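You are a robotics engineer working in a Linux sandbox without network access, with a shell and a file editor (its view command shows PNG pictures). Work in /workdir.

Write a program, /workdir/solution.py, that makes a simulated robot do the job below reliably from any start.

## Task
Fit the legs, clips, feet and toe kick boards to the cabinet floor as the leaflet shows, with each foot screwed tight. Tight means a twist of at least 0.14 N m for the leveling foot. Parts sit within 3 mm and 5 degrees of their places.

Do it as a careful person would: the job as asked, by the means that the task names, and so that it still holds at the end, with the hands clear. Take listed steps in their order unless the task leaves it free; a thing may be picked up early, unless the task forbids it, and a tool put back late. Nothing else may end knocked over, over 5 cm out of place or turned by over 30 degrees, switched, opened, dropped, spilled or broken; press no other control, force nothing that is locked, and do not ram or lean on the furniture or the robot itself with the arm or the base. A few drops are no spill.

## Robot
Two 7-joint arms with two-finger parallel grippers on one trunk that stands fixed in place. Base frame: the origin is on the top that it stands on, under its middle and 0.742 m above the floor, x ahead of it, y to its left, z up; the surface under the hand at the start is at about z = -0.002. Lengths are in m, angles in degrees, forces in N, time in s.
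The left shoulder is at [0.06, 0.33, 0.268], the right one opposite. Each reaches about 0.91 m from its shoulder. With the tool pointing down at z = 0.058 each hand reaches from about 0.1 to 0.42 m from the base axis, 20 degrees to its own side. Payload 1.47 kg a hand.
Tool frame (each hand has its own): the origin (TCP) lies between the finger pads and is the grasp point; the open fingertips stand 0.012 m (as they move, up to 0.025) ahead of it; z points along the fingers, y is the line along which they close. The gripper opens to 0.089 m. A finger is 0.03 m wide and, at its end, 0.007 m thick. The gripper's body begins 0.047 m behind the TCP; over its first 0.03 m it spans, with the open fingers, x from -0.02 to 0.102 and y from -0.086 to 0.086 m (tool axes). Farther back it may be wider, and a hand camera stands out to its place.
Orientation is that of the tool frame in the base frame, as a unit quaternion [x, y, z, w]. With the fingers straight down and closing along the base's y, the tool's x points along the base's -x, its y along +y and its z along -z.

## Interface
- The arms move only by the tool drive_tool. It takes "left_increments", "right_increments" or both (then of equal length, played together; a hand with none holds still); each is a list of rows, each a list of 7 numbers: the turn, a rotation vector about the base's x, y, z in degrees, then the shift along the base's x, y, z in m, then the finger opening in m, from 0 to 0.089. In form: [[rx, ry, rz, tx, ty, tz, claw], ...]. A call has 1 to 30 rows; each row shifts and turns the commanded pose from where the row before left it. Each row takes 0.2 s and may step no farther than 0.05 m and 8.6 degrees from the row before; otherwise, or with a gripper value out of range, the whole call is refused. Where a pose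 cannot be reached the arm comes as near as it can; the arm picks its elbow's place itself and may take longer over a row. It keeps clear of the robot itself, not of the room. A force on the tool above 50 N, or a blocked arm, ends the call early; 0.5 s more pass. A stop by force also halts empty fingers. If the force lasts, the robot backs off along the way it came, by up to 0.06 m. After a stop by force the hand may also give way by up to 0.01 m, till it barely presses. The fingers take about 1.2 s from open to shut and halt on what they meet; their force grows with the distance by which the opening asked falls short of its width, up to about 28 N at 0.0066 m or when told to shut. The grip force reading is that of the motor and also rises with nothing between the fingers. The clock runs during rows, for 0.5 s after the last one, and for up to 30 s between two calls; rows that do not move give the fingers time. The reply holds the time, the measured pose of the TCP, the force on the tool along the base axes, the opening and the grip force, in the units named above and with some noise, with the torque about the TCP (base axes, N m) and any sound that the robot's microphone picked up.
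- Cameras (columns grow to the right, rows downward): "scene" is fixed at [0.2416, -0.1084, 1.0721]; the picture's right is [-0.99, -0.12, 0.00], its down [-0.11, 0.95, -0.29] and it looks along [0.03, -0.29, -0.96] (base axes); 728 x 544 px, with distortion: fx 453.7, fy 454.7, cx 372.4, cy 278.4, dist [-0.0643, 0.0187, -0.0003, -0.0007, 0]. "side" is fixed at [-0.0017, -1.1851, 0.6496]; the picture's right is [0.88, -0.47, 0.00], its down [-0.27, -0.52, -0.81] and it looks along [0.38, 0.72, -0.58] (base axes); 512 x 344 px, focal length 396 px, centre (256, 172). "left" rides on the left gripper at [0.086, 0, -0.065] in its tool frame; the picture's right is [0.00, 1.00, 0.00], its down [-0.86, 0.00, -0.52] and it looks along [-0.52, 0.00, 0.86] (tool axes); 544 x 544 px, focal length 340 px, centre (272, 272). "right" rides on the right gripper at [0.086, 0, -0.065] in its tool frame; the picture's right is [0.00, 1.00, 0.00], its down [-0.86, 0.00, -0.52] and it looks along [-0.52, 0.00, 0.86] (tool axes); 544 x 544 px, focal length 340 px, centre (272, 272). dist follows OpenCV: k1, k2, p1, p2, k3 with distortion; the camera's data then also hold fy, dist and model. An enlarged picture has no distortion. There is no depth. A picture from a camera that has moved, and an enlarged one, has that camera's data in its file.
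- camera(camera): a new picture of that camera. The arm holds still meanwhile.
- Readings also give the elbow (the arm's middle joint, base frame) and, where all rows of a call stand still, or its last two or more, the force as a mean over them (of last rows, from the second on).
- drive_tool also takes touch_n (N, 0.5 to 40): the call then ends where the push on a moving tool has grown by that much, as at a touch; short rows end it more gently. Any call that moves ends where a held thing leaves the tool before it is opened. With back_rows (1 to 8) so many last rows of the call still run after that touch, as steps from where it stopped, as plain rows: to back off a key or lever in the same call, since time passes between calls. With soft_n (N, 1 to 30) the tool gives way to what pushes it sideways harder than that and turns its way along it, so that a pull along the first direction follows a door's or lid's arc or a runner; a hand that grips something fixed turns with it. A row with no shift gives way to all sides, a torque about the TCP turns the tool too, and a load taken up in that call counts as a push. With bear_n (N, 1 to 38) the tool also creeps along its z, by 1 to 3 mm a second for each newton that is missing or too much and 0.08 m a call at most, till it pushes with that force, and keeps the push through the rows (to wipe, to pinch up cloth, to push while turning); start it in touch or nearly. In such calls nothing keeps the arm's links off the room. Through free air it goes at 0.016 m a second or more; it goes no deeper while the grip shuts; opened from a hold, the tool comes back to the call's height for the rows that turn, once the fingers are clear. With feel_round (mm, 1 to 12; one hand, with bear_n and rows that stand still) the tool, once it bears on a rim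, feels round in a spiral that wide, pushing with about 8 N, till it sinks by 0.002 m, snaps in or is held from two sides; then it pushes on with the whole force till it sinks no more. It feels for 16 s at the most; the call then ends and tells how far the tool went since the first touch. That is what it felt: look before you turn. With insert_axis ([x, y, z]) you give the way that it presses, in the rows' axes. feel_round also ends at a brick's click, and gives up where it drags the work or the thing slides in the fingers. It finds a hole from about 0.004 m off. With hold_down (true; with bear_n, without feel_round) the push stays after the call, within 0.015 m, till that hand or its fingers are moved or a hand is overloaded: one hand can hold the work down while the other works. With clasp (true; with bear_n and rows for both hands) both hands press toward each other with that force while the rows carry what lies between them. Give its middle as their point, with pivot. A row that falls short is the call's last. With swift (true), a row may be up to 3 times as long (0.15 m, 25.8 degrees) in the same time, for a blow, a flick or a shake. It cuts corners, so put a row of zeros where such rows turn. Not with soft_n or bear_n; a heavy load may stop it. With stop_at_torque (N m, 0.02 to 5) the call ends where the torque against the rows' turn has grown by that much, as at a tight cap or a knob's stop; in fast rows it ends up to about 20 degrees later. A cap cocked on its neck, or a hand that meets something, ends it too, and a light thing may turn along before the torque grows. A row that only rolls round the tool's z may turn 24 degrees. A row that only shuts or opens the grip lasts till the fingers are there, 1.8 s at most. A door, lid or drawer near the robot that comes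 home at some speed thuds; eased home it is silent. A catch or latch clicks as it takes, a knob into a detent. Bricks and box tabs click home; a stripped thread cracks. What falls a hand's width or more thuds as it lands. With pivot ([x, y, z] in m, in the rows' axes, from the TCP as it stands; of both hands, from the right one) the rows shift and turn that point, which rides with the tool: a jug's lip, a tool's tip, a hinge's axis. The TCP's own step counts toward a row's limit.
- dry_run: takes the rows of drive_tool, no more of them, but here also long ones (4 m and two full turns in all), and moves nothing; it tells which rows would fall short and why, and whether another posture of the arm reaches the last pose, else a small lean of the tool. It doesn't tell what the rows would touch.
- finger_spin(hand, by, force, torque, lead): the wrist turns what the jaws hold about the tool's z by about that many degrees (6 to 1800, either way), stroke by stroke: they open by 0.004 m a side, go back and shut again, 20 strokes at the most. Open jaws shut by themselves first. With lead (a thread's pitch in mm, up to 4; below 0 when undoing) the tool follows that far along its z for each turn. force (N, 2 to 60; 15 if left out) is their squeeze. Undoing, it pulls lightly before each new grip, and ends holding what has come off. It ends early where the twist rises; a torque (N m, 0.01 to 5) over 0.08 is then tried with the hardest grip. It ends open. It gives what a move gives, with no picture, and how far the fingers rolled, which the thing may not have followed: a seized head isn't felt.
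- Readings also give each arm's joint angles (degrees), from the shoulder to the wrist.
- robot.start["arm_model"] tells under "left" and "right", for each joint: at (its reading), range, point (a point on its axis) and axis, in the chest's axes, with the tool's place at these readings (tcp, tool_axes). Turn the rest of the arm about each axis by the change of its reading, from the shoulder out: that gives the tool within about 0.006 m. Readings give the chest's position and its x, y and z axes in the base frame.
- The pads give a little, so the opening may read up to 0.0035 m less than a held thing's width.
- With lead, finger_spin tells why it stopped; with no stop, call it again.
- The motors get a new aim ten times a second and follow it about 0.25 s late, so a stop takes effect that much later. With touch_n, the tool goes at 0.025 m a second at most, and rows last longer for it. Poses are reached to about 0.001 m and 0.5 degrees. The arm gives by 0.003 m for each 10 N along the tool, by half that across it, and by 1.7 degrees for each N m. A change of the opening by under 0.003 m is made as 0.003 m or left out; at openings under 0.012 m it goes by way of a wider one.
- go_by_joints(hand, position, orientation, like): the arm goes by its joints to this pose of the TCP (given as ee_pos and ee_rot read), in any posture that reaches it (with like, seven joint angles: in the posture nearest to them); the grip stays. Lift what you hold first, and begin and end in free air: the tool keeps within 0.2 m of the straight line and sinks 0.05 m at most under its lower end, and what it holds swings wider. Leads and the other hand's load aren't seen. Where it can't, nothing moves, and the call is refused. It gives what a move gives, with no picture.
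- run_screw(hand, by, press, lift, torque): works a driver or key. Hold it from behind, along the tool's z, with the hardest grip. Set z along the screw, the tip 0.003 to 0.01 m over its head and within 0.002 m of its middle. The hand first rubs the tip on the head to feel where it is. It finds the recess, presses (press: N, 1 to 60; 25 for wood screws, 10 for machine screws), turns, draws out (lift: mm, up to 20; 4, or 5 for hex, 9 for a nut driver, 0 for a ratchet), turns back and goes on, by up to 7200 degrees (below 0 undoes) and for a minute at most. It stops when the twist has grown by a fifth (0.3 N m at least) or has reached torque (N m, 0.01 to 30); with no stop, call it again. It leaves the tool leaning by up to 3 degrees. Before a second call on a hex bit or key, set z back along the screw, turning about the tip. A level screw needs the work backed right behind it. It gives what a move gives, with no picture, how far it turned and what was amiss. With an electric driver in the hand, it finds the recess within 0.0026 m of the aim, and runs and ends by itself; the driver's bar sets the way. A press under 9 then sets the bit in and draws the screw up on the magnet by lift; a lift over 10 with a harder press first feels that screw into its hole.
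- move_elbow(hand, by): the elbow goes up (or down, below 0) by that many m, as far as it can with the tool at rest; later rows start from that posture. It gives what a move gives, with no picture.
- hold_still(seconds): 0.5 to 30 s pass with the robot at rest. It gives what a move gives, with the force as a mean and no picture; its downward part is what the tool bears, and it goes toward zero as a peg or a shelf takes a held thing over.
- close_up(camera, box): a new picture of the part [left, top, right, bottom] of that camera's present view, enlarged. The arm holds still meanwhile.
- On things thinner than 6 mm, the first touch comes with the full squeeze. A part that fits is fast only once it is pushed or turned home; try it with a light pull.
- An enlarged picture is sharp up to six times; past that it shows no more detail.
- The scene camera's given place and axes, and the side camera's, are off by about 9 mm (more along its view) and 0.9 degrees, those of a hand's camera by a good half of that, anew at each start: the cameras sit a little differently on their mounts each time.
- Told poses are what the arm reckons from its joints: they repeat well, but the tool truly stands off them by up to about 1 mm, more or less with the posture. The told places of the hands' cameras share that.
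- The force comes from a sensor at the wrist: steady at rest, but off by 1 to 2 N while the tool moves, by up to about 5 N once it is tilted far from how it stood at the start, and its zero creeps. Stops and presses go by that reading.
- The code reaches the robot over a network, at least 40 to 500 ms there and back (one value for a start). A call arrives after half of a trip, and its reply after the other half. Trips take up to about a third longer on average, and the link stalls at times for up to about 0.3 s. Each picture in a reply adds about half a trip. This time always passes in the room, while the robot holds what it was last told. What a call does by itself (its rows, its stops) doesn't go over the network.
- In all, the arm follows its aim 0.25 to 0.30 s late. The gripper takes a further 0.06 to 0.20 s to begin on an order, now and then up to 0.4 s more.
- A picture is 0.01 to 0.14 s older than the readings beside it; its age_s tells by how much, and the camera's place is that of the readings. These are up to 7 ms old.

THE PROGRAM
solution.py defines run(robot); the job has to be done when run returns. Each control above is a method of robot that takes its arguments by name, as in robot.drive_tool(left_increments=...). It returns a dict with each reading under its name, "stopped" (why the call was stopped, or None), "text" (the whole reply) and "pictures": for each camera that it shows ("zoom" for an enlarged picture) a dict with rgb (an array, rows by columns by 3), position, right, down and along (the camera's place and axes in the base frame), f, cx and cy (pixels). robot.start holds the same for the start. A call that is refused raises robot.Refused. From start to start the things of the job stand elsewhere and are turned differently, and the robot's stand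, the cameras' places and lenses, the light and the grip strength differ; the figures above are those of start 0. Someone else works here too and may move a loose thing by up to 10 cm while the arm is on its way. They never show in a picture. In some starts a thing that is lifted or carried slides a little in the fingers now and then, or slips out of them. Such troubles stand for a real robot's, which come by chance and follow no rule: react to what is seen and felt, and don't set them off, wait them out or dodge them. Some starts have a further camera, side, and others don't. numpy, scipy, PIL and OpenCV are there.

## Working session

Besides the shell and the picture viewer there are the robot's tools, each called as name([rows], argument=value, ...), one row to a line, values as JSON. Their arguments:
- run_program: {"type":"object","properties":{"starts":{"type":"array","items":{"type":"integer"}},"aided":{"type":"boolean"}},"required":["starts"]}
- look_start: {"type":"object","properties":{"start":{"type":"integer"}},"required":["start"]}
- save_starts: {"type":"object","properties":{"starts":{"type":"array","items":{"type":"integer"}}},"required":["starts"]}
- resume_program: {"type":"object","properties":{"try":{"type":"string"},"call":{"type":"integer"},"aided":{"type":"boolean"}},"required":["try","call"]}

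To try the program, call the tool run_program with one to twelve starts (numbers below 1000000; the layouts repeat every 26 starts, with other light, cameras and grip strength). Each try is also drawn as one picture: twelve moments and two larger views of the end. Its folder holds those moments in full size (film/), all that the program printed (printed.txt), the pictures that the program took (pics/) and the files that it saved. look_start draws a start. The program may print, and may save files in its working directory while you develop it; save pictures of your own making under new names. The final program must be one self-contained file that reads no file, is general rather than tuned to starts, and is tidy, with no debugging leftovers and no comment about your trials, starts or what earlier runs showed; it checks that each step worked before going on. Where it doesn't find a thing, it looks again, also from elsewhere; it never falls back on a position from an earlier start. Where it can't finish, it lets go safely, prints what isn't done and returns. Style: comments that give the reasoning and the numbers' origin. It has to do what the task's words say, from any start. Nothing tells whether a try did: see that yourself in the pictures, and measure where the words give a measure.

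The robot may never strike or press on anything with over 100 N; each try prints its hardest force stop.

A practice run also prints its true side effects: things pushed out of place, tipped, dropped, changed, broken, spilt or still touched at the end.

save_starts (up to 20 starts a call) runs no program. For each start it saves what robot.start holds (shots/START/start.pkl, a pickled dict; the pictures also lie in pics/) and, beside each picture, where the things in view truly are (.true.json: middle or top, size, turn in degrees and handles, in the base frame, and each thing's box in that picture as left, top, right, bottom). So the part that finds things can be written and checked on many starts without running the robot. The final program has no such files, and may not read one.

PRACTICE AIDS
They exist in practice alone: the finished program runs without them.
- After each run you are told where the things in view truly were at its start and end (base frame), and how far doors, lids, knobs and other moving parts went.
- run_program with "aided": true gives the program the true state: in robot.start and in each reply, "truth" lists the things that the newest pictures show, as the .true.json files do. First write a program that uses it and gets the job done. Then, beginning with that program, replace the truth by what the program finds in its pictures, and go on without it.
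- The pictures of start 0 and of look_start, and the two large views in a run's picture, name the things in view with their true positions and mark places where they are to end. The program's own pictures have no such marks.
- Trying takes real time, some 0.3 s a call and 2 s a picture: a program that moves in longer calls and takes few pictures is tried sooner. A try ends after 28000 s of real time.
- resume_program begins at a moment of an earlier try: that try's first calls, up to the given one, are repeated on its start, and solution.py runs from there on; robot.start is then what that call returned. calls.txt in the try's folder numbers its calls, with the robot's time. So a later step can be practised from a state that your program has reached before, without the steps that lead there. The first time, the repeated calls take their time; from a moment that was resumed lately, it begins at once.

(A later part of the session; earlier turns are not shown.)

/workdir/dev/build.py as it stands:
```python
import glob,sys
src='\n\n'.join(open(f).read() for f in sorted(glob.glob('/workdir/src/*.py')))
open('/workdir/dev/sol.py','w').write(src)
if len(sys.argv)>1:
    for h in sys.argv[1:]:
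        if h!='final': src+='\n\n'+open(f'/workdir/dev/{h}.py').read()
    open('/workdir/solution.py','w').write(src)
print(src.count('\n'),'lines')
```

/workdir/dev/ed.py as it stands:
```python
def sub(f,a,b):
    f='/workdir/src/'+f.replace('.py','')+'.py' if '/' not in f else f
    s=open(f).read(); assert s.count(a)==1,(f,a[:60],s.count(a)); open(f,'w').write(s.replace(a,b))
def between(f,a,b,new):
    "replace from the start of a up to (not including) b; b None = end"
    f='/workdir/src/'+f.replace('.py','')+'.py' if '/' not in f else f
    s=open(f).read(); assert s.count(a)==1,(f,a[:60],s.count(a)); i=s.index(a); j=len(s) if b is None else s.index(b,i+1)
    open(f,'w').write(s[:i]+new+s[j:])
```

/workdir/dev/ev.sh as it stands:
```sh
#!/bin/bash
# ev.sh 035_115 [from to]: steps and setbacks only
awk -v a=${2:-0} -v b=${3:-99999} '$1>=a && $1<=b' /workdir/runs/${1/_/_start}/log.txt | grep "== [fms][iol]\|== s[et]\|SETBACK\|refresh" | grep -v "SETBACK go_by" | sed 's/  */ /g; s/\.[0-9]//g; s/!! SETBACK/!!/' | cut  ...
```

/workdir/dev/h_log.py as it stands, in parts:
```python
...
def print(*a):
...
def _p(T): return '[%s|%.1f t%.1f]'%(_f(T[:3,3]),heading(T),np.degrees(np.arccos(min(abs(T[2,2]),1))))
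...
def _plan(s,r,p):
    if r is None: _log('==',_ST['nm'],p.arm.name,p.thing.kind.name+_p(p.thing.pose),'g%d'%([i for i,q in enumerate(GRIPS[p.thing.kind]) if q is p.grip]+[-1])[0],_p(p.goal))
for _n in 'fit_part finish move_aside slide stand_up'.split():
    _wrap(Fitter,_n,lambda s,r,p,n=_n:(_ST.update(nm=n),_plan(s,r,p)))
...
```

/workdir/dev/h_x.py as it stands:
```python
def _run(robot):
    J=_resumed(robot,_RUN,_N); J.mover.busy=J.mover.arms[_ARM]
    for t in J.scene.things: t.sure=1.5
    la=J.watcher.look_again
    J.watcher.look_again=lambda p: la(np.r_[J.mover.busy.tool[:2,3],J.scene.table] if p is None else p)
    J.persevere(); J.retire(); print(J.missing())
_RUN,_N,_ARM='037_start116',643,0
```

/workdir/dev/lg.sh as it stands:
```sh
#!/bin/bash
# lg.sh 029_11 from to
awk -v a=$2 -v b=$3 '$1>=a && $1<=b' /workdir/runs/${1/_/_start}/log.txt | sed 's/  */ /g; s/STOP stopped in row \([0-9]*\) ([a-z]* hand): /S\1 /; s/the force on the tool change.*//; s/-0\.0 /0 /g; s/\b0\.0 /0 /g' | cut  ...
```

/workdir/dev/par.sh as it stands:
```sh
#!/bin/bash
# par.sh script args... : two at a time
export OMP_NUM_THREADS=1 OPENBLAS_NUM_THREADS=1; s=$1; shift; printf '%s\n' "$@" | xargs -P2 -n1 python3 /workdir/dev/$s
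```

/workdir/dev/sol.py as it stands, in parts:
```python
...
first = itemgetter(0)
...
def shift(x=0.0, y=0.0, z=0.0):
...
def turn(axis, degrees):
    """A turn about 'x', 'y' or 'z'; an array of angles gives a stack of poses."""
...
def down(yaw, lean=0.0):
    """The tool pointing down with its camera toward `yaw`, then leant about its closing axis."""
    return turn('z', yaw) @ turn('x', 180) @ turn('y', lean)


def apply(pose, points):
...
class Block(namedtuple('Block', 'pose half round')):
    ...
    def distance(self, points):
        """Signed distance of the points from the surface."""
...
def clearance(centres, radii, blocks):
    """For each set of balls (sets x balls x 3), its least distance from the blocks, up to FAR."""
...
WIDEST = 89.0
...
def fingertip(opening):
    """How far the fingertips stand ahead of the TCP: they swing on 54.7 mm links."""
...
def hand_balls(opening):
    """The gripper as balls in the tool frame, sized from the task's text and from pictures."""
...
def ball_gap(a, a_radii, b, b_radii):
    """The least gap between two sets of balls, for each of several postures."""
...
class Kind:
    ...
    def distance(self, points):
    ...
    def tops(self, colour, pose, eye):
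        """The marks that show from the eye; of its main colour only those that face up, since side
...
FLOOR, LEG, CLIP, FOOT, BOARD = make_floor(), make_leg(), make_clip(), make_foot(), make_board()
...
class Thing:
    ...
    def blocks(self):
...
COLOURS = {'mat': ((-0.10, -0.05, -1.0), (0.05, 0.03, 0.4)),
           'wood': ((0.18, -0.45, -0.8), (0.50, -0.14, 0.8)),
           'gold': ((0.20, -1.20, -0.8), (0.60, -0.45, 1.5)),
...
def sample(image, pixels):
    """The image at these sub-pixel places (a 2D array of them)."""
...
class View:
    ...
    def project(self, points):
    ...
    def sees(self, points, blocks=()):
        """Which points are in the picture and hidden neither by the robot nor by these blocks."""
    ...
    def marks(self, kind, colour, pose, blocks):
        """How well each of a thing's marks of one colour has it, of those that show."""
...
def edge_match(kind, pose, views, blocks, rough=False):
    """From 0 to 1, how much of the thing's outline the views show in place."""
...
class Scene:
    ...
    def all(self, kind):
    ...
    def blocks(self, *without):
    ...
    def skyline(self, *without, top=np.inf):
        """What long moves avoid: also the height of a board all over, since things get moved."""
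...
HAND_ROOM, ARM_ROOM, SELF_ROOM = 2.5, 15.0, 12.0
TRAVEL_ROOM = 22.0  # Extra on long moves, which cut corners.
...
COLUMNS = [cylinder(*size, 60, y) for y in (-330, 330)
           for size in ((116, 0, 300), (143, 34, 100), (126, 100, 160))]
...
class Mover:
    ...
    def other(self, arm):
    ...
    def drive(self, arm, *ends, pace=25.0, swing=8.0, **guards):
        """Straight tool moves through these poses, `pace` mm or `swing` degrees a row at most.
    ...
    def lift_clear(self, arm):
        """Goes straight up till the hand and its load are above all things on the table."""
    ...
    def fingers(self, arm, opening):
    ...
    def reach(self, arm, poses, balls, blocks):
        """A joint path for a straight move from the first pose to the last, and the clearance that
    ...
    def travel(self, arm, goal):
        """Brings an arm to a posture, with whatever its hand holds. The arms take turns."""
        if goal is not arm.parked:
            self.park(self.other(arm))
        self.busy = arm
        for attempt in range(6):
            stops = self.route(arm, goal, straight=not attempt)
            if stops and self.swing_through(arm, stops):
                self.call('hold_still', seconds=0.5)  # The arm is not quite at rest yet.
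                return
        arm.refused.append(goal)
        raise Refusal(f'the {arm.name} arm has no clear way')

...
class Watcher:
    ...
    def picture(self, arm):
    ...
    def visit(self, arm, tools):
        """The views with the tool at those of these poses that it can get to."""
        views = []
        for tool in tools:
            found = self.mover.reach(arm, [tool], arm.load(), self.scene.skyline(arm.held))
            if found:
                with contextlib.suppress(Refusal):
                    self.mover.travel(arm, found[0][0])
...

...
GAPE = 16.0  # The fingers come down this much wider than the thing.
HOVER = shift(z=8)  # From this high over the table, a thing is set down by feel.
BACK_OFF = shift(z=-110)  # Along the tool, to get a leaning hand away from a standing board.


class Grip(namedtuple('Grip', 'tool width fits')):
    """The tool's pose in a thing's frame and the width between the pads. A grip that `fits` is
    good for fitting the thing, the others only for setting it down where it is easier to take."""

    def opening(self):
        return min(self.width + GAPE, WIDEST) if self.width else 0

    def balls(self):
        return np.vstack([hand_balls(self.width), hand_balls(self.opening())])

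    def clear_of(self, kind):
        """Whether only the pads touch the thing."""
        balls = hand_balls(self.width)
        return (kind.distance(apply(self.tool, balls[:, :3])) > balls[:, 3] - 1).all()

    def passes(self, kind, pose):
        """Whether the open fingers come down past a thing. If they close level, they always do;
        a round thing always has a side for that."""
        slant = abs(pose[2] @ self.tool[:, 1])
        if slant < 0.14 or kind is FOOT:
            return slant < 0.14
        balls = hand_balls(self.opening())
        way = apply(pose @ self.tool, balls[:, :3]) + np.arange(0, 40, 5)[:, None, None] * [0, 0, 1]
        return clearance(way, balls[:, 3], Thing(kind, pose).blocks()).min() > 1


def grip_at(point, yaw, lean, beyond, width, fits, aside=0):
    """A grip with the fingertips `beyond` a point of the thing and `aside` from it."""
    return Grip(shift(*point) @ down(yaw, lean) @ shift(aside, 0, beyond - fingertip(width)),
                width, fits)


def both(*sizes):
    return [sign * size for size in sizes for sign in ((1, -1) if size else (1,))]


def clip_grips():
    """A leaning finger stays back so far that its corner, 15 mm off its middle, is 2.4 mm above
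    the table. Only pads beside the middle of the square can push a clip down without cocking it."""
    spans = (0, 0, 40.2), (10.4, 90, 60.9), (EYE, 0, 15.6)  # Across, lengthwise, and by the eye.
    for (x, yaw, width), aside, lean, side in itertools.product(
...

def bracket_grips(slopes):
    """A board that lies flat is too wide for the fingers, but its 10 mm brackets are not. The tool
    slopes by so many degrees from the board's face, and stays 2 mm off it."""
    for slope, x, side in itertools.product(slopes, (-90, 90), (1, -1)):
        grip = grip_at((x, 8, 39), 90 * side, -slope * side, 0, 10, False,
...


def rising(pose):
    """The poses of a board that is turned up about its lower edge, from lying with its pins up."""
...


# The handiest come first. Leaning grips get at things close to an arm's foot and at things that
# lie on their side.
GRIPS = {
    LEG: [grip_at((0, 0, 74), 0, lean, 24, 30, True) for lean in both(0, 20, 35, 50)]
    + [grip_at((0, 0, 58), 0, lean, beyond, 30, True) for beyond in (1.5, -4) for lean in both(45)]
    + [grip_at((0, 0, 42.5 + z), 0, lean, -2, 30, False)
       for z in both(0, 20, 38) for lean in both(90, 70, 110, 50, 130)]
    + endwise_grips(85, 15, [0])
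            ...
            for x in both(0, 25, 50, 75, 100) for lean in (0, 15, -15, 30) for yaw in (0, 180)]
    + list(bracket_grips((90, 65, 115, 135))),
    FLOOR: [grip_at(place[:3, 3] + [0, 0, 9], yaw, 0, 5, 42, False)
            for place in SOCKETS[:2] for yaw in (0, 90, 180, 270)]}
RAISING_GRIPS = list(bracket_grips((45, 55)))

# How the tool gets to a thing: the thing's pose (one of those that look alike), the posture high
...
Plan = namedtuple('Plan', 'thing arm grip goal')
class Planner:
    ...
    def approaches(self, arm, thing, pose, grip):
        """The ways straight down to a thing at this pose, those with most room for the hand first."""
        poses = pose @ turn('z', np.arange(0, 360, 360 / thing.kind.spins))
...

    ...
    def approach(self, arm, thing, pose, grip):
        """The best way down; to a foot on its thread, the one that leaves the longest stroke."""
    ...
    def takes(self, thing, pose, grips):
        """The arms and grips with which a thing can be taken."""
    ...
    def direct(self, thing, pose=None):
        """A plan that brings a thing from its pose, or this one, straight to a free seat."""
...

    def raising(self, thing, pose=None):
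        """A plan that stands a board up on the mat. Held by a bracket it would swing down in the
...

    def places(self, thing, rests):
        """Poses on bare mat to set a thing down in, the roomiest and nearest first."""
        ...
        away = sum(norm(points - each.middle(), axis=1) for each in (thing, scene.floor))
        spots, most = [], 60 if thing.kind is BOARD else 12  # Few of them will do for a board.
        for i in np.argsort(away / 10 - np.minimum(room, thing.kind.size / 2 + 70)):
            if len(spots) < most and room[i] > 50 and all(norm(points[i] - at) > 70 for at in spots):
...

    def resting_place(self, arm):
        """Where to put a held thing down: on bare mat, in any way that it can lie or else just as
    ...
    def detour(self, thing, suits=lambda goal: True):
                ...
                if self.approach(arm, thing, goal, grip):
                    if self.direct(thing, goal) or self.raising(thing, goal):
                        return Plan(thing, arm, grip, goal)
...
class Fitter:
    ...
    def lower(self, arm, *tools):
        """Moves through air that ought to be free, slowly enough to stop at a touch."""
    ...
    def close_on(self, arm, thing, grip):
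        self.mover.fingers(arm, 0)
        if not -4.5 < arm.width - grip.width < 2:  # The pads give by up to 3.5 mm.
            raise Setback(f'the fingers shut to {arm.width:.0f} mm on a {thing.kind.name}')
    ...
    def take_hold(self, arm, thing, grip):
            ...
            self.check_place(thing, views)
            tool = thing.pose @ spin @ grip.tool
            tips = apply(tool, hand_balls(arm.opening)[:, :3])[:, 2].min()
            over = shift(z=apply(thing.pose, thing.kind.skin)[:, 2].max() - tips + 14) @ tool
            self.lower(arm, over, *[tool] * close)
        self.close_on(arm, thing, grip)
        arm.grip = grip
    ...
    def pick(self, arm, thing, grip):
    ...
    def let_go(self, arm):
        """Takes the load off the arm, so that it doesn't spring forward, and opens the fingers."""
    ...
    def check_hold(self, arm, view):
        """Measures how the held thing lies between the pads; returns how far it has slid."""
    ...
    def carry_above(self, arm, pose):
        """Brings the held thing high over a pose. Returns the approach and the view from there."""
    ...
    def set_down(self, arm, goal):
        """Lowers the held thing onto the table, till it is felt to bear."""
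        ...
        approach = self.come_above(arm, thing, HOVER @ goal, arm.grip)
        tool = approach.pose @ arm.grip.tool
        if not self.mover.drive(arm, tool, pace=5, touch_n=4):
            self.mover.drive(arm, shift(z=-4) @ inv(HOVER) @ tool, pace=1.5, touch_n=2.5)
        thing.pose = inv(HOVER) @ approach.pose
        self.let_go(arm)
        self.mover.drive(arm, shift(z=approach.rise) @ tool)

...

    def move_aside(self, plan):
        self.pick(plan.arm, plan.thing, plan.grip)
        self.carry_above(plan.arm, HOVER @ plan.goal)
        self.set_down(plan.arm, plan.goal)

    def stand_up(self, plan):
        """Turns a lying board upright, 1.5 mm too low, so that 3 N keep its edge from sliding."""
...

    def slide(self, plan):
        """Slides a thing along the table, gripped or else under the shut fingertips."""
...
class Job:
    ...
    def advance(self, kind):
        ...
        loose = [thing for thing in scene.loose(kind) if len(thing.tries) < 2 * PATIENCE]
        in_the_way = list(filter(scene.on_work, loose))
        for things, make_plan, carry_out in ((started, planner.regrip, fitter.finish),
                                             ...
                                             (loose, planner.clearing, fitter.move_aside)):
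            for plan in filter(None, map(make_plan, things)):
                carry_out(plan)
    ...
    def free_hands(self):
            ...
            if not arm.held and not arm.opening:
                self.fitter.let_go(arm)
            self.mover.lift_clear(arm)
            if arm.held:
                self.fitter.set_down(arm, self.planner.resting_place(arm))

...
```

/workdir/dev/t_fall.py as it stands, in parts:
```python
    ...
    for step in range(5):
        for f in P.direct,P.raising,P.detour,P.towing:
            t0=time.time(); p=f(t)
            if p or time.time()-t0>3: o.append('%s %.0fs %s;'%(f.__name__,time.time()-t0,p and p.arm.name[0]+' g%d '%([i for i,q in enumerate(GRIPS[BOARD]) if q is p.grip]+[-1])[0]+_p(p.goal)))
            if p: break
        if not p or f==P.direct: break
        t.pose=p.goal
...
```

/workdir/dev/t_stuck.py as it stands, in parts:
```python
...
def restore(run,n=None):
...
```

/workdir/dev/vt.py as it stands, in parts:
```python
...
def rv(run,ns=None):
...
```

```bash
cd /workdir && cp -r src /tmp/src_041 && mkdir -p bak && cp -r src bak/src_041 && cat > /tmp/e.py <<'EOF'
from ed import *
sub('70_grips','''BACK_OFF = shift(z=-110)  # Along the tool, to get a leaning hand away from a standing board.
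''','''BACK_OFF = shift(z=-90)  # Along the tool: the way in and out when a board changes hands.
''')
between('70_grips','class Grip(','def grip_at','''class Grip(namedtuple('Grip', 'tool width fits')):
    """The tool's pose in a thing's frame and the width between the pads. A grip that `fits` is
    good for fitting the thing, the others only for bringing it where it is easier to take."""

    excess = 2.0  # The fingers may halt this much wider than they should.

    def opening(self):
        return min(self.width + GAPE, WIDEST) if self.width else 0

    def balls(self):
        return np.vstack([hand_balls(self.width), hand_balls(self.opening())])

    def clear_of(self, kind):
        """Whether only the pads touch the thing."""
        balls = hand_balls(self.width)
        return (kind.distance(apply(self.tool, balls[:, :3])) > balls[:, 3] - 1).all()

    def on(self, pose, back=0.0):
        """The tool's pose at a thing that lies like this, or so far back on the way there."""
        return shift(z=back) @ pose @ self.tool

    def passes(self, kind, pose):
        """Whether the open fingers come down past a thing. They have to point within 60 degrees of
        straight down and close within 25 of level; a round thing has a side where it is level."""
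        _, slant, upward = pose[2] @ self.tool[:, :3]
        if upward > -0.5 or abs(slant) > (0.14 if kind is FOOT else 0.42):
            return False
        return abs(slant) < 0.14 or self.misses(kind, pose)

    def misses(self, kind, pose):
        balls = hand_balls(self.opening())
        way = apply(np.array([self.on(pose, back) for back in range(0, 40, 5)]), balls[:, :3])
        return clearance(way, balls[:, 3], Thing(kind, pose).blocks()).min() > 1


class EdgeGrip(Grip):
    """A grip on the raised edge of a fallen board: the hand comes along its fingers. To keep clear
    of the table it is up to 25 degrees steeper than the board, which lines up as it is lifted."""

    excess = 12.0

    def on(self, pose, back=0.0):
        tool, pads = pose @ self.tool, fingertip(self.width) - 8
        steeper = np.clip(45 + np.degrees(np.arcsin(np.clip(tool[2, 2], -1, 1))), 0, 25)
        return tool @ shift(z=pads) @ turn('x', steeper * np.sign(tool[2, 1])) @ shift(z=-pads - back)

    def passes(self, kind, pose):
        return self.on(pose)[2, 2] < -0.4 and self.misses(kind, pose)


''')
between('70_grips','def rising(pose):','# The handiest','''def edge_grips():
    """On a board's top edge and on its bottom edge, where the pins begin 21 mm up."""
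    upturned = shift(z=90) @ turn('y', 180)
    for top, depth, x, yaw in itertools.product((True, False), (20, 14),
                                                both(0, 40, 70, 95, 115), (0, 180)):
        tool = grip_at((x, 0, 90), yaw, 0, depth, 12, top).tool
        yield EdgeGrip(tool if top else upturned @ tool, 12, top)


''')
sub('70_grips','''    + list(bracket_grips((90, 65, 115, 135))),
''','''    + list(bracket_grips()) + list(edge_grips()),
''')
sub('70_grips','def bracket_grips(slopes):','def bracket_grips():')
sub('70_grips','itertools.product(slopes, (-90, 90), (1, -1))','itertools.product((90, 65, 115, 135), (-90, 90), (1, -1))')
sub('70_grips','''The tool
    slopes by so many degrees from the board's face, and stays 2 mm off it."""''','''The tool
    comes at several slopes to the board's face, and stays 2 mm off it."""''')
sub('70_grips','''RAISING_GRIPS = list(bracket_grips((45, 55)))
''','')
between('70_grips','''        """The ways straight down to a thing''','''                if found:
                    yield Approach''','''        """The ways to a thing at this pose, those with most room for the hand first."""
        poses = pose @ turn('z', np.arange(0, 360, 360 / thing.kind.spins))
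        poses = np.array([pose for pose in poses if grip.passes(thing.kind, pose)])
        if not len(poses):
            return
        balls = grip.balls()
        centres = apply(np.array([grip.on(pose) for pose in poses]), balls[:, :3])
        room = clearance(centres, balls[:, 3], self.scene.blocks(thing))
        roomiest = np.argsort(-np.minimum(room, 20) - clearance(centres, balls[:, 3], COLUMNS) / 4)
        obstacles = self.scene.obstacles(thing)
        for pose in poses[roomiest[room[roomiest] >= HAND_ROOM]]:
            for rise in 140, 90:  # The first lifts a thing over all others.
                found = self.mover.reach(arm, [grip.on(pose, rise), grip.on(pose)], balls, obstacles)
''')
between('70_grips','    def raising(self','    def places(','''    def meeting(self, thing, giver, hold):
        """How a board that is held like this can change hands, midway between the arms and high
        above the work: the other hand's grip on its top edge, and each arm's way in."""
        arms, balls = (giver, self.mover.other(giver)), hand_balls(WIDEST / 2)
        poses = [shift(250, 0, z) @ turn('z', yaw) @ turn('x', roll) @ shift(*-BOARD.middle)
                 for z in (240, 300) for yaw in (0, 180) for roll in range(0, 360, 15)]
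        options = [(grip, np.array([pose @ hold.tool, pose @ grip.tool]))
                   for pose in poses for grip in GRIPS[BOARD][:2]]
        for grip, tools in sorted(options, key=lambda option: option[1][:, 2, 2].max().round(2)):
            a, b = apply(tools, balls[:, :3])[:, None]
            # Each hand points across from its own side.
            if (all(tool[1, 2] * arm.side < 0 for arm, tool in zip(arms, tools))
                    and ball_gap(a, balls[:, 3], b, balls[:, 3]) > TRAVEL_ROOM):
                found = [self.mover.reach(arm, [tool @ BACK_OFF, tool], balls,
                                          self.scene.skyline(thing)) for arm, tool in zip(arms, tools)]
                if all(found):
                    return grip, *map(first, found)
        return None

    def handing_over(self, thing):
        """A plan for a fallen board: the mat has too little room to turn it upright in stages."""
        for arm, grip in self.takes(thing, thing.pose, GRIPS[BOARD]) if thing.kind is BOARD else ():
            meeting = not grip.fits and self.meeting(thing, arm, grip)
            if meeting:
                return Plan(thing, arm, grip, meeting)
        return None

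''')
sub('70_grips','''        spots, most = [], 60 if thing.kind is BOARD else 12  # Few of them will do for a board.
''','''        spots, most = [], 40 if thing.kind is BOARD else 12  # Few of them will do for a board.
''')
sub('70_grips','if self.direct(thing, goal) or self.raising(thing, goal):','if self.direct(thing, goal):')
sub('80_fitting','if not -4.5 < arm.width - grip.width < 2:','if not -4.5 < arm.width - grip.width < grip.excess:')
sub('80_fitting','''            tool = thing.pose @ spin @ grip.tool
''','''            tool = grip.on(thing.pose @ spin)
''')
sub('80_fitting','''            over = shift(z=apply(thing.pose, thing.kind.skin)[:, 2].max() - tips + 14) @ tool
            self.lower(arm, over, *[tool] * close)
''','''            top = apply(thing.pose, thing.kind.skin)[:, 2].max()
            self.lower(arm, grip.on(thing.pose @ spin, top - tips + 14), *[tool] * close)
''')
sub('80_fitting','''        tool = approach.pose @ arm.grip.tool
''','''        tool = arm.grip.on(approach.pose)
''')
sub('80_fitting','self.mover.drive(arm, shift(z=approach.rise) @ tool)','self.mover.drive(arm, arm.grip.on(approach.pose, approach.rise))')
between('80_fitting','    def stand_up(','    def slide(','''    def hand_over(self, plan):
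        """Lifts a fallen board, passes it to the other hand and stands it on the mat."""
        thing, giver, mover = plan.thing, plan.arm, self.mover
        taker, (grip, giving, taking) = mover.other(giver), plan.goal
        mover.fingers(taker, WIDEST / 2)
        self.pick(giver, thing, plan.grip)
        mover.travel(giver, giving[-1])
        mover.travel(taker, taking[0])
        view = self.watcher.picture(giver)
        with contextlib.suppress(Setback):  # Level and edge on, it shows too little to be measured.
            self.check_hold(giver, view)
        self.lower(taker, thing.pose @ grip.tool @ shift(z=-50), thing.pose @ grip.tool)
        self.close_on(taker, thing, grip)
        self.let_go(giver)
        taker.held, taker.grip = thing, grip
        mover.drive(giver, giver.tool @ BACK_OFF, pace=12)
        self.put_down(taker, self.planner.resting_place(taker))

''')
sub('80_fitting','''    def move_aside(self, plan):
        self.pick(plan.arm, plan.thing, plan.grip)
        self.carry_above(plan.arm, HOVER @ plan.goal)
        self.set_down(plan.arm, plan.goal)
''','''    def put_down(self, arm, goal):
        self.carry_above(arm, HOVER @ goal)
        self.set_down(arm, goal)

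    def move_aside(self, plan):
        self.pick(plan.arm, plan.thing, plan.grip)
        self.put_down(plan.arm, plan.goal)
''')
sub('50_motion','''        """Brings an arm to a posture, with whatever its hand holds. The arms take turns."""
        if goal is not arm.parked:''','''        """Brings an arm to a posture, with whatever its hand holds. An idle arm makes way."""
        if goal is not arm.parked and not self.other(arm).held:''')
between('90_job','''        in_the_way = list''','''            for plan in filter(None, map(make_plan''','''        ways = ((planner.direct, fitter.fit_part), (planner.handing_over, fitter.hand_over),
                (planner.detour, fitter.move_aside), (planner.towing, fitter.slide),
                (planner.clearing, fitter.move_aside))
        # A part that has fallen onto the work comes first, as it may be in the others' way.
        for things, make_plan, carry_out in ((started, planner.regrip, fitter.finish),
                                             *[(filter(scene.on_work, loose), *way) for way in ways],
                                             *[(loose, *way) for way in ways]):
''')
sub('90_job','''                self.fitter.let_go(arm)
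            self.mover.lift_clear(arm)
            if arm.held:''','''                self.fitter.let_go(arm)
        for arm in self.mover.arms:
            self.mover.lift_clear(arm)
            if arm.held:''')
sub('/workdir/dev/h_log.py',"slide stand_up'","slide hand_over'")
sub('/workdir/dev/h_log.py',"[0],_p(p.goal))","[0],'' if isinstance(p.goal,tuple) else _p(p.goal))")
sub('/workdir/dev/t_fall.py',"P.raising","P.handing_over")
sub('/workdir/dev/t_fall.py',"+_p(p.goal)))","+(str([p.grip.tool[:3,3].round(),p.goal[1][-1].round(),p.goal[2][-1].round()]).replace('array','').replace(' ','') if isinstance(p.goal,tuple) else _p(p.goal))))")
sub('/workdir/dev/t_fall.py',"f==P.direct","f in(P.direct,P.handing_over)")
EOF
PYTHONPATH=dev python3 /tmp/e.py && python3 dev/build.py && time dev/par.sh t_fall.py 041_217:821-833 037_105:784-796 037_111:722-734 037_116:640-652 037_106:938-950 037_113:870-882 037_154:810-822
```

```text
2256 lines
105 [252 -40 0|8 y0.97 z0.25] handing_over 0s r g72 [([-90.,33.,39.]),([27.,-26.,6.,149.,60.,47.,84.]),([-67.,-53.,22.,166.,-22.,31.,148.])];
217 [344 248 24|171 y-0.96 z-0.29] handing_over 3s None;
111 [108 -114 5|109 y0.99 z0.12] handing_over 0s r g76 [([-90.,37.,36.]),([39.,-26.,-2.,147.,40.,44.,100.]),([-52.,-42.,3.,154.,-24.,47.,144.])];
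116 [445 -411 58|91 y0.79 z-0.61] handing_over 0s r g80 [([-90.,37.,42.]),([25.,-27.,5.,151.,73.,50.,72.]),([-75.,-62.,37.,175.,-30.,17.,164.])];
106 [316 -404 28|-5 y-1.00 z-0.08] towing 18s None;
154 [232 -122 30|-116 y-0.98 z-0.19] handing_over 4s r g134 [([-95.,0.,-5.]),([82.,-49.,-65.,159.,78.,42.,-48.]),([-25.,-44.,7.,176.,-100.,72.,-136.])];
113 [302 306 15|-151 y-1.00 z0.00] towing 179s None;
real	3m45.636s
user	4m58.391s
sys	0m1.686s
```

```bash
cd /workdir && cat > /tmp/r.py <<'EOF'
import sys; sys.path.insert(0,'/workdir/dev')
from t_stuck import *
S,M,P=restore('041_start217',845); t=Thing(BOARD,np.eye(4)); balls=hand_balls(44)
for x,z in itertools.product((250,300,350),(220,280,340,400)):
  o=[]
  for arm in M.arms:
    for cam in (1,-1):
      T=np.eye(4); T[:3,2]=0,-arm.side,0; T[:3,0]=cam,0,0; T[:3,1]=np.cross(T[:3,2],T[:3,0]); T[:3,3]=x,45*arm.side,z
      f=M.reach(arm,[T@BACK_OFF,T],balls,S.skyline()); o.append(arm.name[0]+'%+d '%cam+(' '.join('%d'%q for q in f[0][0]) if f else '-'))
  print(x,z,' | '.join(o))
EOF
python3 /tmp/r.py
```

```text
250 220 r+1 - | r-1 - | l+1 1 -22 17 174 -71 92 62 | l-1 1 -22 17 174 -71 92 -117
250 280 r+1 - | r-1 - | l+1 - | l-1 -
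250 340 r+1 - | r-1 - | l+1 -10 -58 26 174 -68 83 26 | l-1 -10 -58 26 174 -68 83 -153
250 400 r+1 11 -64 -22 168 71 83 -15 | r-1 11 -64 -22 168 71 83 164 | l+1 -11 -64 22 168 -71 83 15 | l-1 -11 -64 22 168 -71 83 -164
300 220 r+1 - | r-1 - | l+1 35 -11 -21 165 -78 99 66 | l-1 35 -11 -21 165 -78 99 -113
300 280 r+1 18 -30 -31 166 72 84 -48 | r-1 18 -30 -31 166 72 84 131 | l+1 -18 -30 31 166 -72 84 48 | l-1 -18 -30 31 166 -72 84 -131
300 340 r+1 49 -66 -53 167 52 52 -20 | r-1 49 -66 -53 167 52 52 159 | l+1 21 -36 -4 163 -81 105 39 | l-1 21 -36 -4 163 -81 105 -140
300 400 r+1 -24 -43 5 159 84 109 -28 | r-1 -24 -43 5 159 84 109 151 | l+1 24 -43 -5 159 -84 109 28 | l-1 24 -43 -5 159 -84 109 -151
350 220 r+1 - | r-1 - | l+1 55 -2 -44 155 -80 96 64 | l-1 55 -2 -44 155 -80 96 -115
350 280 r+1 -25 -14 13 156 81 100 -53 | r-1 -25 -14 13 156 81 100 126 | l+1 25 -14 -13 156 -81 100 53 | l-1 25 -14 -13 156 -81 100 -126
350 340 r+1 -26 -24 12 154 83 104 -42 | r-1 -26 -24 12 154 83 104 137 | l+1 26 -24 -12 154 -83 104 42 | l-1 26 -24 -12 154 -83 104 -137
350 400 r+1 -36 -32 19 150 87 112 -32 | r-1 -36 -32 19 150 87 112 147 | l+1 36 -32 -19 150 -87 112 32 | l-1 36 -32 -19 150 -87 112 -147
```

```bash
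cd /workdir && cat > /tmp/e.py <<'EOF'
from ed import *
sub('70_grips','''        poses = [shift(250, 0, z) @ turn('z', yaw) @ turn('x', roll) @ shift(*-BOARD.middle)
                 for z in (240, 300) for yaw''','''        poses = [shift(330, 0, z) @ turn('z', yaw) @ turn('x', roll) @ shift(*-BOARD.middle)
                 for z in (250, 340, 400) for yaw''')
EOF
PYTHONPATH=dev python3 /tmp/e.py && python3 dev/build.py && time dev/par.sh t_fall.py 041_217:821-833 037_105:784-796 037_111:722-734 037_116:640-652 037_154:810-822; sed -i "s/^_RUN.*/_RUN,_N,_ARM='041_start217',824,1/" dev/h_x.py; python3 dev/build.py h_log h_rest h_x
```

```text
2256 lines
217 [344 248 24|171 y-0.96 z-0.29] handing_over 0s l g140 [([115.,0.,-5.]),([-57.,13.,53.,139.,-99.,96.,-124.]),([3.,-11.,8.,161.,99.,86.,-60.])];
105 [252 -40 0|8 y0.97 z0.25] handing_over 0s r g72 [([-90.,33.,39.]),([15.,-13.,10.,135.,58.,52.,80.]),([-81.,-45.,44.,154.,-9.,31.,148.])];
111 [108 -114 5|109 y0.99 z0.12] handing_over 0s r g76 [([-90.,37.,36.]),([20.,-12.,8.,133.,44.,50.,92.]),([-61.,-30.,20.,143.,-17.,46.,148.])];
116 [445 -411 58|91 y0.79 z-0.61] handing_over 0s r g80 [([-90.,37.,42.]),([44.,-13.,-19.,137.,65.,50.,72.]),([-21.,-31.,-3.,156.,-77.,56.,-156.])];
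154 [232 -122 30|-116 y-0.98 z-0.19] handing_over 0s l g130 [([-70.,0.,-5.]),([7.,-29.,-19.,175.,-103.,92.,-124.]),([3.,-11.,8.,161.,99.,86.,-60.])];
2368 lines
real	0m40.499s
user	1m6.241s
sys	0m0.911s
```

resume_program(try="041_start217", call=821, aided=true)

```text
start 217: the program ran to its end; ended at 1825 s after 111 calls; force stops 0; side effects: none; picture: runs/042_start217/film.png
truly, at the start (base frame, m): cabinet floor middle [0.327, 0.033, 0.012], turned -89.0 degrees; cabinet leg middle [0.093, -0.027, 0.035], turned -45.0 degrees; toe kick clip middle [0.115, -0.218, -0.001], turned -63.0 degrees; cabinet leg middle [0.202, 0.351, 0.035], turned 89.0 degrees; toe kick clip middle [0.365, -0.418, -0.001], turned 90.0 degrees; cabinet leg middle [0.323, 0.476, 0.035], turned -90.0 degrees; toe kick clip middle [0.323, -0.324, -0.001], turned 97.0 degrees; cabinet leg middle [0.133, 0.185, 0.035], turned -6.0 degrees; toe kick clip middle [0.202, -0.398, -0.001], turned 119.0 degrees; toe kick board middle [0.342, 0.257, 0.042], turned 178.0 degrees; toe kick board middle [0.329, -0.164, 0.042], turned 3.0 degrees; leveling foot middle [0.127, -0.103, 0.01], turned 0.0 degrees; leveling foot middle [0.448, -0.419, 0.01], turned -50.0 degrees; leveling foot middle [0.382, -0.26, 0.015], turned -89.0 degrees; leveling foot middle [0.447, -0.196, 0.014], turned -176.0 degrees; leaflet middle [0.606, -0.208, 0.125], turned -85.0 degrees
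truly, at the end (base frame, m): cabinet floor middle [0.278, 0.009, 0.012], turned -88.0 degrees; cabinet leg middle [0.332, -0.079, 0.056], turned -89.0 degrees; toe kick clip middle [0.338, 0.101, 0.038], turned 91.0 degrees; cabinet leg middle [0.228, -0.083, 0.056], turned -179.0 degrees; toe kick clip middle [0.218, -0.083, 0.038], turned -88.0 degrees; cabinet leg middle [0.327, 0.101, 0.056], turned 1.0 degrees; toe kick clip middle [0.212, 0.097, 0.038], turned -89.0 degrees; cabinet leg middle [0.223, 0.097, 0.056], turned -88.0 degrees; toe kick clip middle [0.343, -0.079, 0.038], turned 91.0 degrees; toe kick board middle [0.184, 0.005, 0.055], turned -88.0 degrees; toe kick board middle [0.372, 0.013, 0.055], turned 92.0 degrees; leveling foot middle [0.332, -0.079, 0.095], turned -92.0 degrees; leveling foot middle [0.327, 0.101, 0.095], turned 50.0 degrees; leveling foot middle [0.228, -0.083, 0.095], turned -80.0 degrees; leveling foot middle [0.223, 0.097, 0.095], turned 142.0 degrees
{'leg': np.int64(0), 'clip': np.int64(0), 'foot': np.int64(0), 'board': np.int64(0)}
```

```bash
cd /workdir; dev/lg.sh 042_217 13 75 | grep -v "d1(0 0 0 0.0).*w2[78]" | cut -c1-135 | grep -v "confirm \(foot\|board stand\|cab\)" | head -48
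```

```text
13 r d1(0 0 0 0.0) [27.0 -701.7 361.3|-95.1 t0.2] F 0.5 0 -0.2 T0.01 w44.4 
15 l go [247.3 369.3 125.5|-8.7 t48.2] F -0.1 1.0 -0.6 T0.05 w28.1 
17 confirm board True m0.36 step -0.3 -0.6 0 0 0 -0.1 true-est 1.3 1.0 -0.5 tilt 107
18 l d21(-0.3 -12.0 -74.4 -67.2) to5 [233.9 296.1 58.5|-8.8 t48.3] F -0.3 1.2 -0.3 T0.06 w28.1 
19 confirm board True m0.41 step -0.7 0 0 0 0 0 true-est 2.0 1.0 -0.5 tilt 107
20 l d9(-0.1 -4.0 -29.9 -26.4) to5 [230.0 265.9 31.6|-9.3 t48.2] F -0.6 1.1 -0.2 T0.11 w28.1 
21 l d1(0 0 0 0.0) [230.1 266.6 32.6|-9.2 t49.0] F -0.1 0.8 4.0 T0.04 w19.6 
22 l d8(0 0 0 140.0) [229.4 266.3 171.5|-9.4 t48.1] F -0.7 0.3 -2.2 T0.09 w12.0 
23 l go [244.9 256.8 371.2|-8.4 t45.5] F -0.6 0.3 -2.4 T0.06 w12.0 
24 REFUSED go_by_joints it found no way there; nothing moved from 34.7 -55.2 0.8 143.7 -40.7 112.9 39.4 to -56.9 13.0 53.2 139.0 -99.4 
24 !! SETBACK go_by_joints was refused: it found no way there; nothing moved
25 l go [183.0 269.5 353.3|-1.4 t41.1] F 0 1.1 -2.5 T0.03 w12.0 
26 l go [445.1 49.6 242.6|180.0 t89.8] F -0.4 1.0 -1.9 T0.06 w12.0 
28 r go [346.0 -445.5 246.3|-29.7 t49.8] F 0.8 -0.3 -0.2 T0.10 w44.4 
29 r go [329.9 -130.2 242.5|0 t89.8] F 0.3 -0.2 -0.8 T0.06 w44.4 
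31 !! SETBACK it is not clear how the board lies in the fingers
32 r d19(0.2 0.5 90.3 0.1) to5 [330.4 -40.0 242.3|0.1 t90.0] F 0.2 0.1 -0.1 T0.04 w44.4 
33 r d1(0 0 0 0.0) [330.7 -40.3 242.0|0 t90.0] F -0.1 0.2 -0.4 T-0.06 w12.0 
35 l d8(0 0 90.0 0.0) [444.7 139.4 242.9|-179.8 t90.0] F -0.4 0.5 -0.2 T0.06 w27.6 
36 l go [282.2 332.1 381.8|90.8 t29.2] F -0.2 0.8 -0.5 T0.01 w27.6 
37 l go [27.0 701.7 361.6|95.1 t0.0] F -0.7 0.8 -0.3 T0.00 w27.6 
39 r go [373.2 -399.5 226.6|6.3 t23.0] F 0.5 0 -0.4 T0.05 w12.0 
40 r go [340.0 -433.9 225.9|0.1 t0.2] F 0.4 0.1 -0.7 T0.01 w12.0 
42 hold m0.56 slid 0.3 step -0.1 0.3 0 0 true-est 1.2 -0.2 9.7 tilt 5
42 == set_down right [340.0 -434.0 -7.3|0 t0.0]
43 r go [340.0 -433.9 225.9|0.1 t0.2] F 0.6 -0.1 -0.6 T0.01 w12.0 
45 r d28(-0.1 0.1 0.1 -139.6) to4 [340.5 -434.1 86.9|0.1 t0.2] F 0.4 0 -0.4 T0.01 w12.0 
46 r d9(-0.1 -0.4 0.3 -12.6) to2.5 [340.1 -434.0 73.8|0.1 t0.6] F 1.4 -0.7 0 T-0.03 w12.0 
48 r d7(0 0 -0.2 152.6) [340.0 -433.4 226.4|0 t0.3] F 0.2 0 -0.6 T0.01 w27.6 
48 == fit_part right board[340.0 -434.0 -7.3|0 t0.0] g0 [0 101.3 18.0|180.0 t0.0]
49 r go [340.5 -433.5 217.8|0.1 t0.1] F 0.2 -0.2 -0.2 T0.01 w27.6 
51 confirm board True m0.48 step 0.4 0.1 0 0 0 -0.1 true-est -0.4 0.7 -0.7 tilt 0
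52 r d21(-0.1 0 -0.3 -100.3) to5 [340.3 -434.0 117.2|0 t0.3] F 0.2 0.3 -0.4 T0.01 w27.6 
53 confirm board True m0.44 step -0.1 -0.2 0 0 0 0 true-est -0.3 0.9 -0.7 tilt 0
54 r d9(-0.1 0 -0.2 -38.9) to5 [340.4 -434.3 78.8|0 t0.4] F 0.3 0.4 -0.1 T0.01 w27.6 
55 r d1(0 0 0 0.0) [340.3 -434.3 78.8|0 t0.3] F 0.3 0.2 -0.3 T-0.01 w12.0 
56 r d8(0 0 0 140.0) [339.9 -433.9 219.1|0 t0.5] F 0.4 -0.2 -2.7 T0.01 w12.0 
57 r go [175.4 6.1 239.4|-88.1 t0.2] F 0.5 0.2 -2.7 T0.02 w12.0 
59 hold m0.54 slid 0.5 step 0 0.5 0 0 true-est 0.5 -1.0 -0.7 tilt 0
59 !! SETBACK a cabinet floor is not where it was
59 == set_down right [320.0 -434.0 -7.3|0 t0.0]
60 r go [320.0 -433.3 226.4|-0.1 t0.4] F 0.4 0.3 -2.7 T0.01 w12.0 
62 r d29(0.1 -0.1 -0.4 -140.1) to4 [320.5 -433.5 86.7|-0.1 t0.3] F 0.2 0.2 -2.4 T0.01 w12.0 
63 r d9(0.1 -0.5 0 -12.4) to2.5 [319.8 -433.3 79.0|-0.1 t0.2] F 0.1 0.4 -2.5 T0.00 w12.0 S8 
65 r d6(0.1 0 -0.2 147.3) [319.0 -432.8 226.6|0.3 t0.4] F 0.3 0 -0.3 T0.01 w27.6 
66 r go [141.6 5.5 323.1|-179.9 t0.3] F 0.3 0.3 -0.6 T0.00 w27.6 
69 r go [175.0 39.4 322.9|90.0 t0.3] F 0.2 -0.3 -0.4 T0.00 w27.6 
72 r go [209.7 6.1 322.1|0 t0.3] F 0.1 -0.2 -0.4 T0.01 w27.6 
```

```bash
cd /workdir && dev/lg.sh 042_217 57 111 | grep "confirm cab\|SETB\|hold\|==" | cut -c1-135; grep -h "confirm cabinet" runs/041_*/log.txt runs/038_*/log.txt | awk '{print substr($7,2)}' | sort -n | head -30 | tr '\n' ' '; O=1 PX=500 C=2 python3 dev/show.py 042_217:59,31
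```

```text
59 hold m0.54 slid 0.5 step 0 0.5 0 0 true-est 0.5 -1.0 -0.7 tilt 0
59 confirm cabinet floor False m0.07 step 0 0 0 0 0 0 true-est 1.1 0.4 -0.2 tilt 0
59 !! SETBACK a cabinet floor is not where it was
59 == set_down right [320.0 -434.0 -7.3|0 t0.0]
77 confirm cabinet floor False m0.16 step 0 0 0 0 0 0 true-est 1.1 0.4 -0.2 tilt 0
77 confirm foot holder True m0.79 step -0.2 -0.5 0 0 0 0 
77 == fit_part right board[320.0 -434.0 -7.3|0 t0.0] g0 [0 101.3 18.0|180.0 t0.0]
88 hold m0.57 slid 1.8 step -1.0 0.6 0.3 0.4 true-est 0.7 -0.6 -0.6 tilt 0
88 confirm cabinet floor False m0.10 step 0 0 0 0 0 0 true-est 1.1 0.4 -0.2 tilt 0
90 hold m0.57 slid 0.3 step 0.1 0.3 0 0 true-est 0.8 -1.1 0.3 tilt 0
90 confirm cabinet floor False m0.22 step 0 0 0 0 0 0 true-est 1.1 0.4 -0.2 tilt 0
90 == set_in right [175.6 5.6 10.7|-88.3 t0.0]
96 confirm cabinet floor False m0.12 step 0 0 0 0 0 0 true-est 1.1 0.4 -0.2 tilt 0
108 confirm cabinet floor True m0.35 step 0.4 0.6 0 0 0 0.1 true-est 0.7 -0.2 -0.2 tilt 0
108 confirm foot holder True m0.75 step 0.3 0.1 0 0 0 -0.3 
0.03 0.04 0.05 0.49 0.49 0.53 0.54 0.55 0.56 0.56 0.59 0.60 0.60 0.60 0.60 0.60 0.60 0.61 0.61 0.61 0.62 0.62 0.62 0.62 0.62 0.63 0.63 0.63 0.63 0.63 
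```

View /workdir/v/a.jpg

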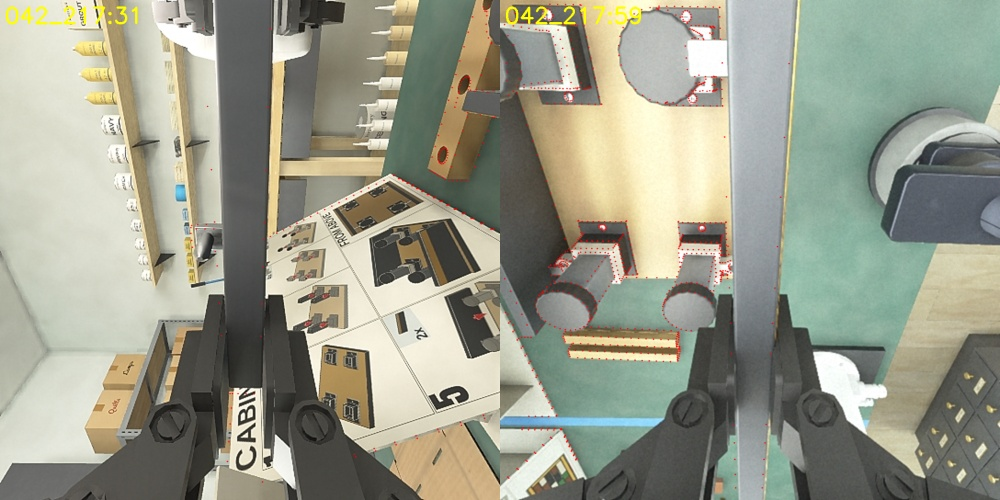

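```bash
cd /workdir && dev/lg.sh 042_217 1 13 | grep "confirm cab" | cut -c1-100; dev/lg.sh 041_217 780 870 | grep "confirm cab" | cut -c1-100; cat > /tmp/r.py <<'EOF'
import sys; sys.path.insert(0,'/workdir/dev')
from vt import *
for run,n in (('042_start217',59),('042_start217',88),('042_start217',68)):
  v=rv(run,[n])[n]; v.camera.error=v.rec['error']; S=v.S; f=S.things[0]; B=S.blocks(f)
  p=FLOOR.tops('wood',f.pose,v.pose()[:3,3]); p=p[v.sees(p,B)]
  print(n,edge_match(FLOOR,f.pose,[v],B),np.round(v.marks(FLOOR,'wood',f.pose,B),1),sample(v.tone,v.project(p[None])[0])[0].mean(0).round(2),np.round(v.camera.mats,2)[-2:])
EOF
python3 /tmp/r.py
```

```text
12 confirm cabinet floor True m0.45 step -0.2 -0.6 0 0 0 -0.1 true-est 1.1 0.4 -0.2 tilt 0
782 confirm cabinet floor True m0.79 step 0 0.2 0 0 0 0 true-est 0.6 -0.4 -0.2 tilt 0
798 confirm cabinet floor True m0.78 step -0.5 0 0 0 0 0.1 true-est 1.2 -0.4 -0.2 tilt 0
800 confirm cabinet floor True m0.75 step 0.9 -0.9 0 0 0 0 true-est 0.3 0.4 -0.2 tilt 0
807 confirm cabinet floor True m0.79 step -0.6 0.6 0 0 0 0 true-est 0.9 -0.2 -0.2 tilt 0
833 confirm cabinet floor True m0.49 step -0.1 -0.4 0 0 0 -0.1 true-est 1.0 0.2 -0.2 tilt 0
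845 confirm cabinet floor True m0.60 step -0.6 -0.9 0 0 0 -0.2 true-est 1.6 1.1 -0.2 tilt 0
857 confirm cabinet floor True m0.64 step 0.4 0.9 0 0 0 0.1 true-est 1.1 0.3 -0.2 tilt 0
869 confirm cabinet floor True m0.59 step -0.7 -0.9 0 0 0 -0.2 true-est 1.8 1.1 -0.2 tilt 0
59 0.702182516039919 [0.3 0.  0.  0. ] [ 0.23 -0.07  0.57] [[-0.19 -0.11  4.82]
 [-0.21 -0.1   5.19]]
88 0.6745163469136888 [0.5 0.  0.  0. ] [ 0.22 -0.08  0.58] [[-0.19 -0.11  4.82]
 [-0.21 -0.1   5.2 ]]
68 0.7497059688892549 [0.  0.4 0.  0.3 0.  0. ] [ 0.21 -0.05  0.49] [[-0.19 -0.11  4.82]
 [-0.19 -0.09  5.32]]
```

```bash
cd /workdir && cat > /tmp/e.py <<'EOF'
from ed import *
sub('40_vision',"(0.50, -0.14, 0.8))","(0.50, -0.07, 0.8))")
sub('80_fitting',"shift(z=-4) @ inv(HOVER) @ tool","shift(z=-15) @ inv(HOVER) @ tool")
EOF
PYTHONPATH=dev python3 /tmp/e.py && python3 dev/build.py; dev/ev.sh 041_210 140 215; dev/lg.sh 041_210 158 161 | cut -c1-220;  dev/ev.sh 041_210 570 620; dev/lg.sh 041_210 588 592 | cut -c1-150; dev/lg.sh 041_217 688 693 | cut -c1-150; O=1 PX=500 C=2 python3 dev/show.py 041_210:592 041_217:693
```

```text
2256 lines
142 == fit_part right leg[154 225 -6|41 t0] g2 [-90 52 21|0 t0]
160 !! the right arm has no clear way
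174 refresh 4 views; gone new
174 == fit_part right leg[154 225 -6|40 t0] g2 [-90 52 21|0 t0]
186 !! the right arm has no clear way
199 refresh 4 views; gone new
199 == fit_part left leg[153 225 -6|41 t0] g2 [90 52 21|0 t0]
158 REFUSED go_by_joints it found no way there; nothing moved from 57.1 -5.9 2.8 96.4 34.5 57.8 98.8 to 76.7 11.1 -1.6 110.6 22.5 49.0 110.6
158 !! SETBACK go_by_joints was refused: it found no way there; nothing moved
159 r go [195.0 199.5 421.7|-47.5 t32.9] F -0.4 -0.3 0.1 T-0.02 w46.4 
160 REFUSED go_by_joints it found no way there; nothing moved from 58.8 -2.6 6.8 97.8 28.8 66.8 107.9 to 76.7 11.1 -1.6 110.6 22.5 49.0 110.
160 !! SETBACK go_by_joints was refused: it found no way there; nothing moved
160 !! SETBACK the right arm has no clear way
161 r go [195.7 53.9 293.1|-89.9 t20.1] F 0.2 -0.3 -0.4 T0.01 w46.4 
581 == move_aside right foot[413 -384 15|96 t90] g10 [396 -533 -2|0 t51]
592 !! it is not clear how the foot lies in the fingers
592 == set_down right [386 -533 -2|0 t51]
610 refresh 4 views; gone new
610 == fit_part right foot[387 -532 -2|179 t51] g2 [90 52 86|0 t0]
588 r d1(0 0 0 0.0) [411.5 -355.9 34.8|-85.2 t0.5] F 0.1 -0.2 0.4 T0.01 w43.7 
589 r d8(0 0 0 140.0) [411.2 -355.6 174.6|-85.2 t0.5] F 0.3 0 0.1 T0.00 w43.7 
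590 r go [406.9 -533.3 178.4|180.0 t39.2] F 1.4 -0.8 -0.8 T0.10 w43.7 
592 !! SETBACK it is not clear how the foot lies in the fingers
592 == set_down right [386.4 -533.6 -2.3|0 t51.0]
688 r d1(0 0 0 0.0) [370.1 -358.7 29.8|-135.3 t59.9] F 0.5 0 0 T-0.06 w43.7 
689 r d8(0 0 0 140.0) [369.9 -358.9 170.2|-135.3 t59.9] F 0.7 0 -0.5 T-0.07 w43.7 
690 r go [292.4 7.7 213.7|100.5 t32.2] F 0.9 0.5 -0.6 T-0.07 w43.7 
691 r go [207.1 98.0 213.3|-178.5 t30.0] F 0.1 -0.1 -0.8 T0.01 w43.7 
693 !! SETBACK it is not clear how the foot lies in the fingers
693 == set_down right [89.9 93.2 -7.3|0 t0.0]
```

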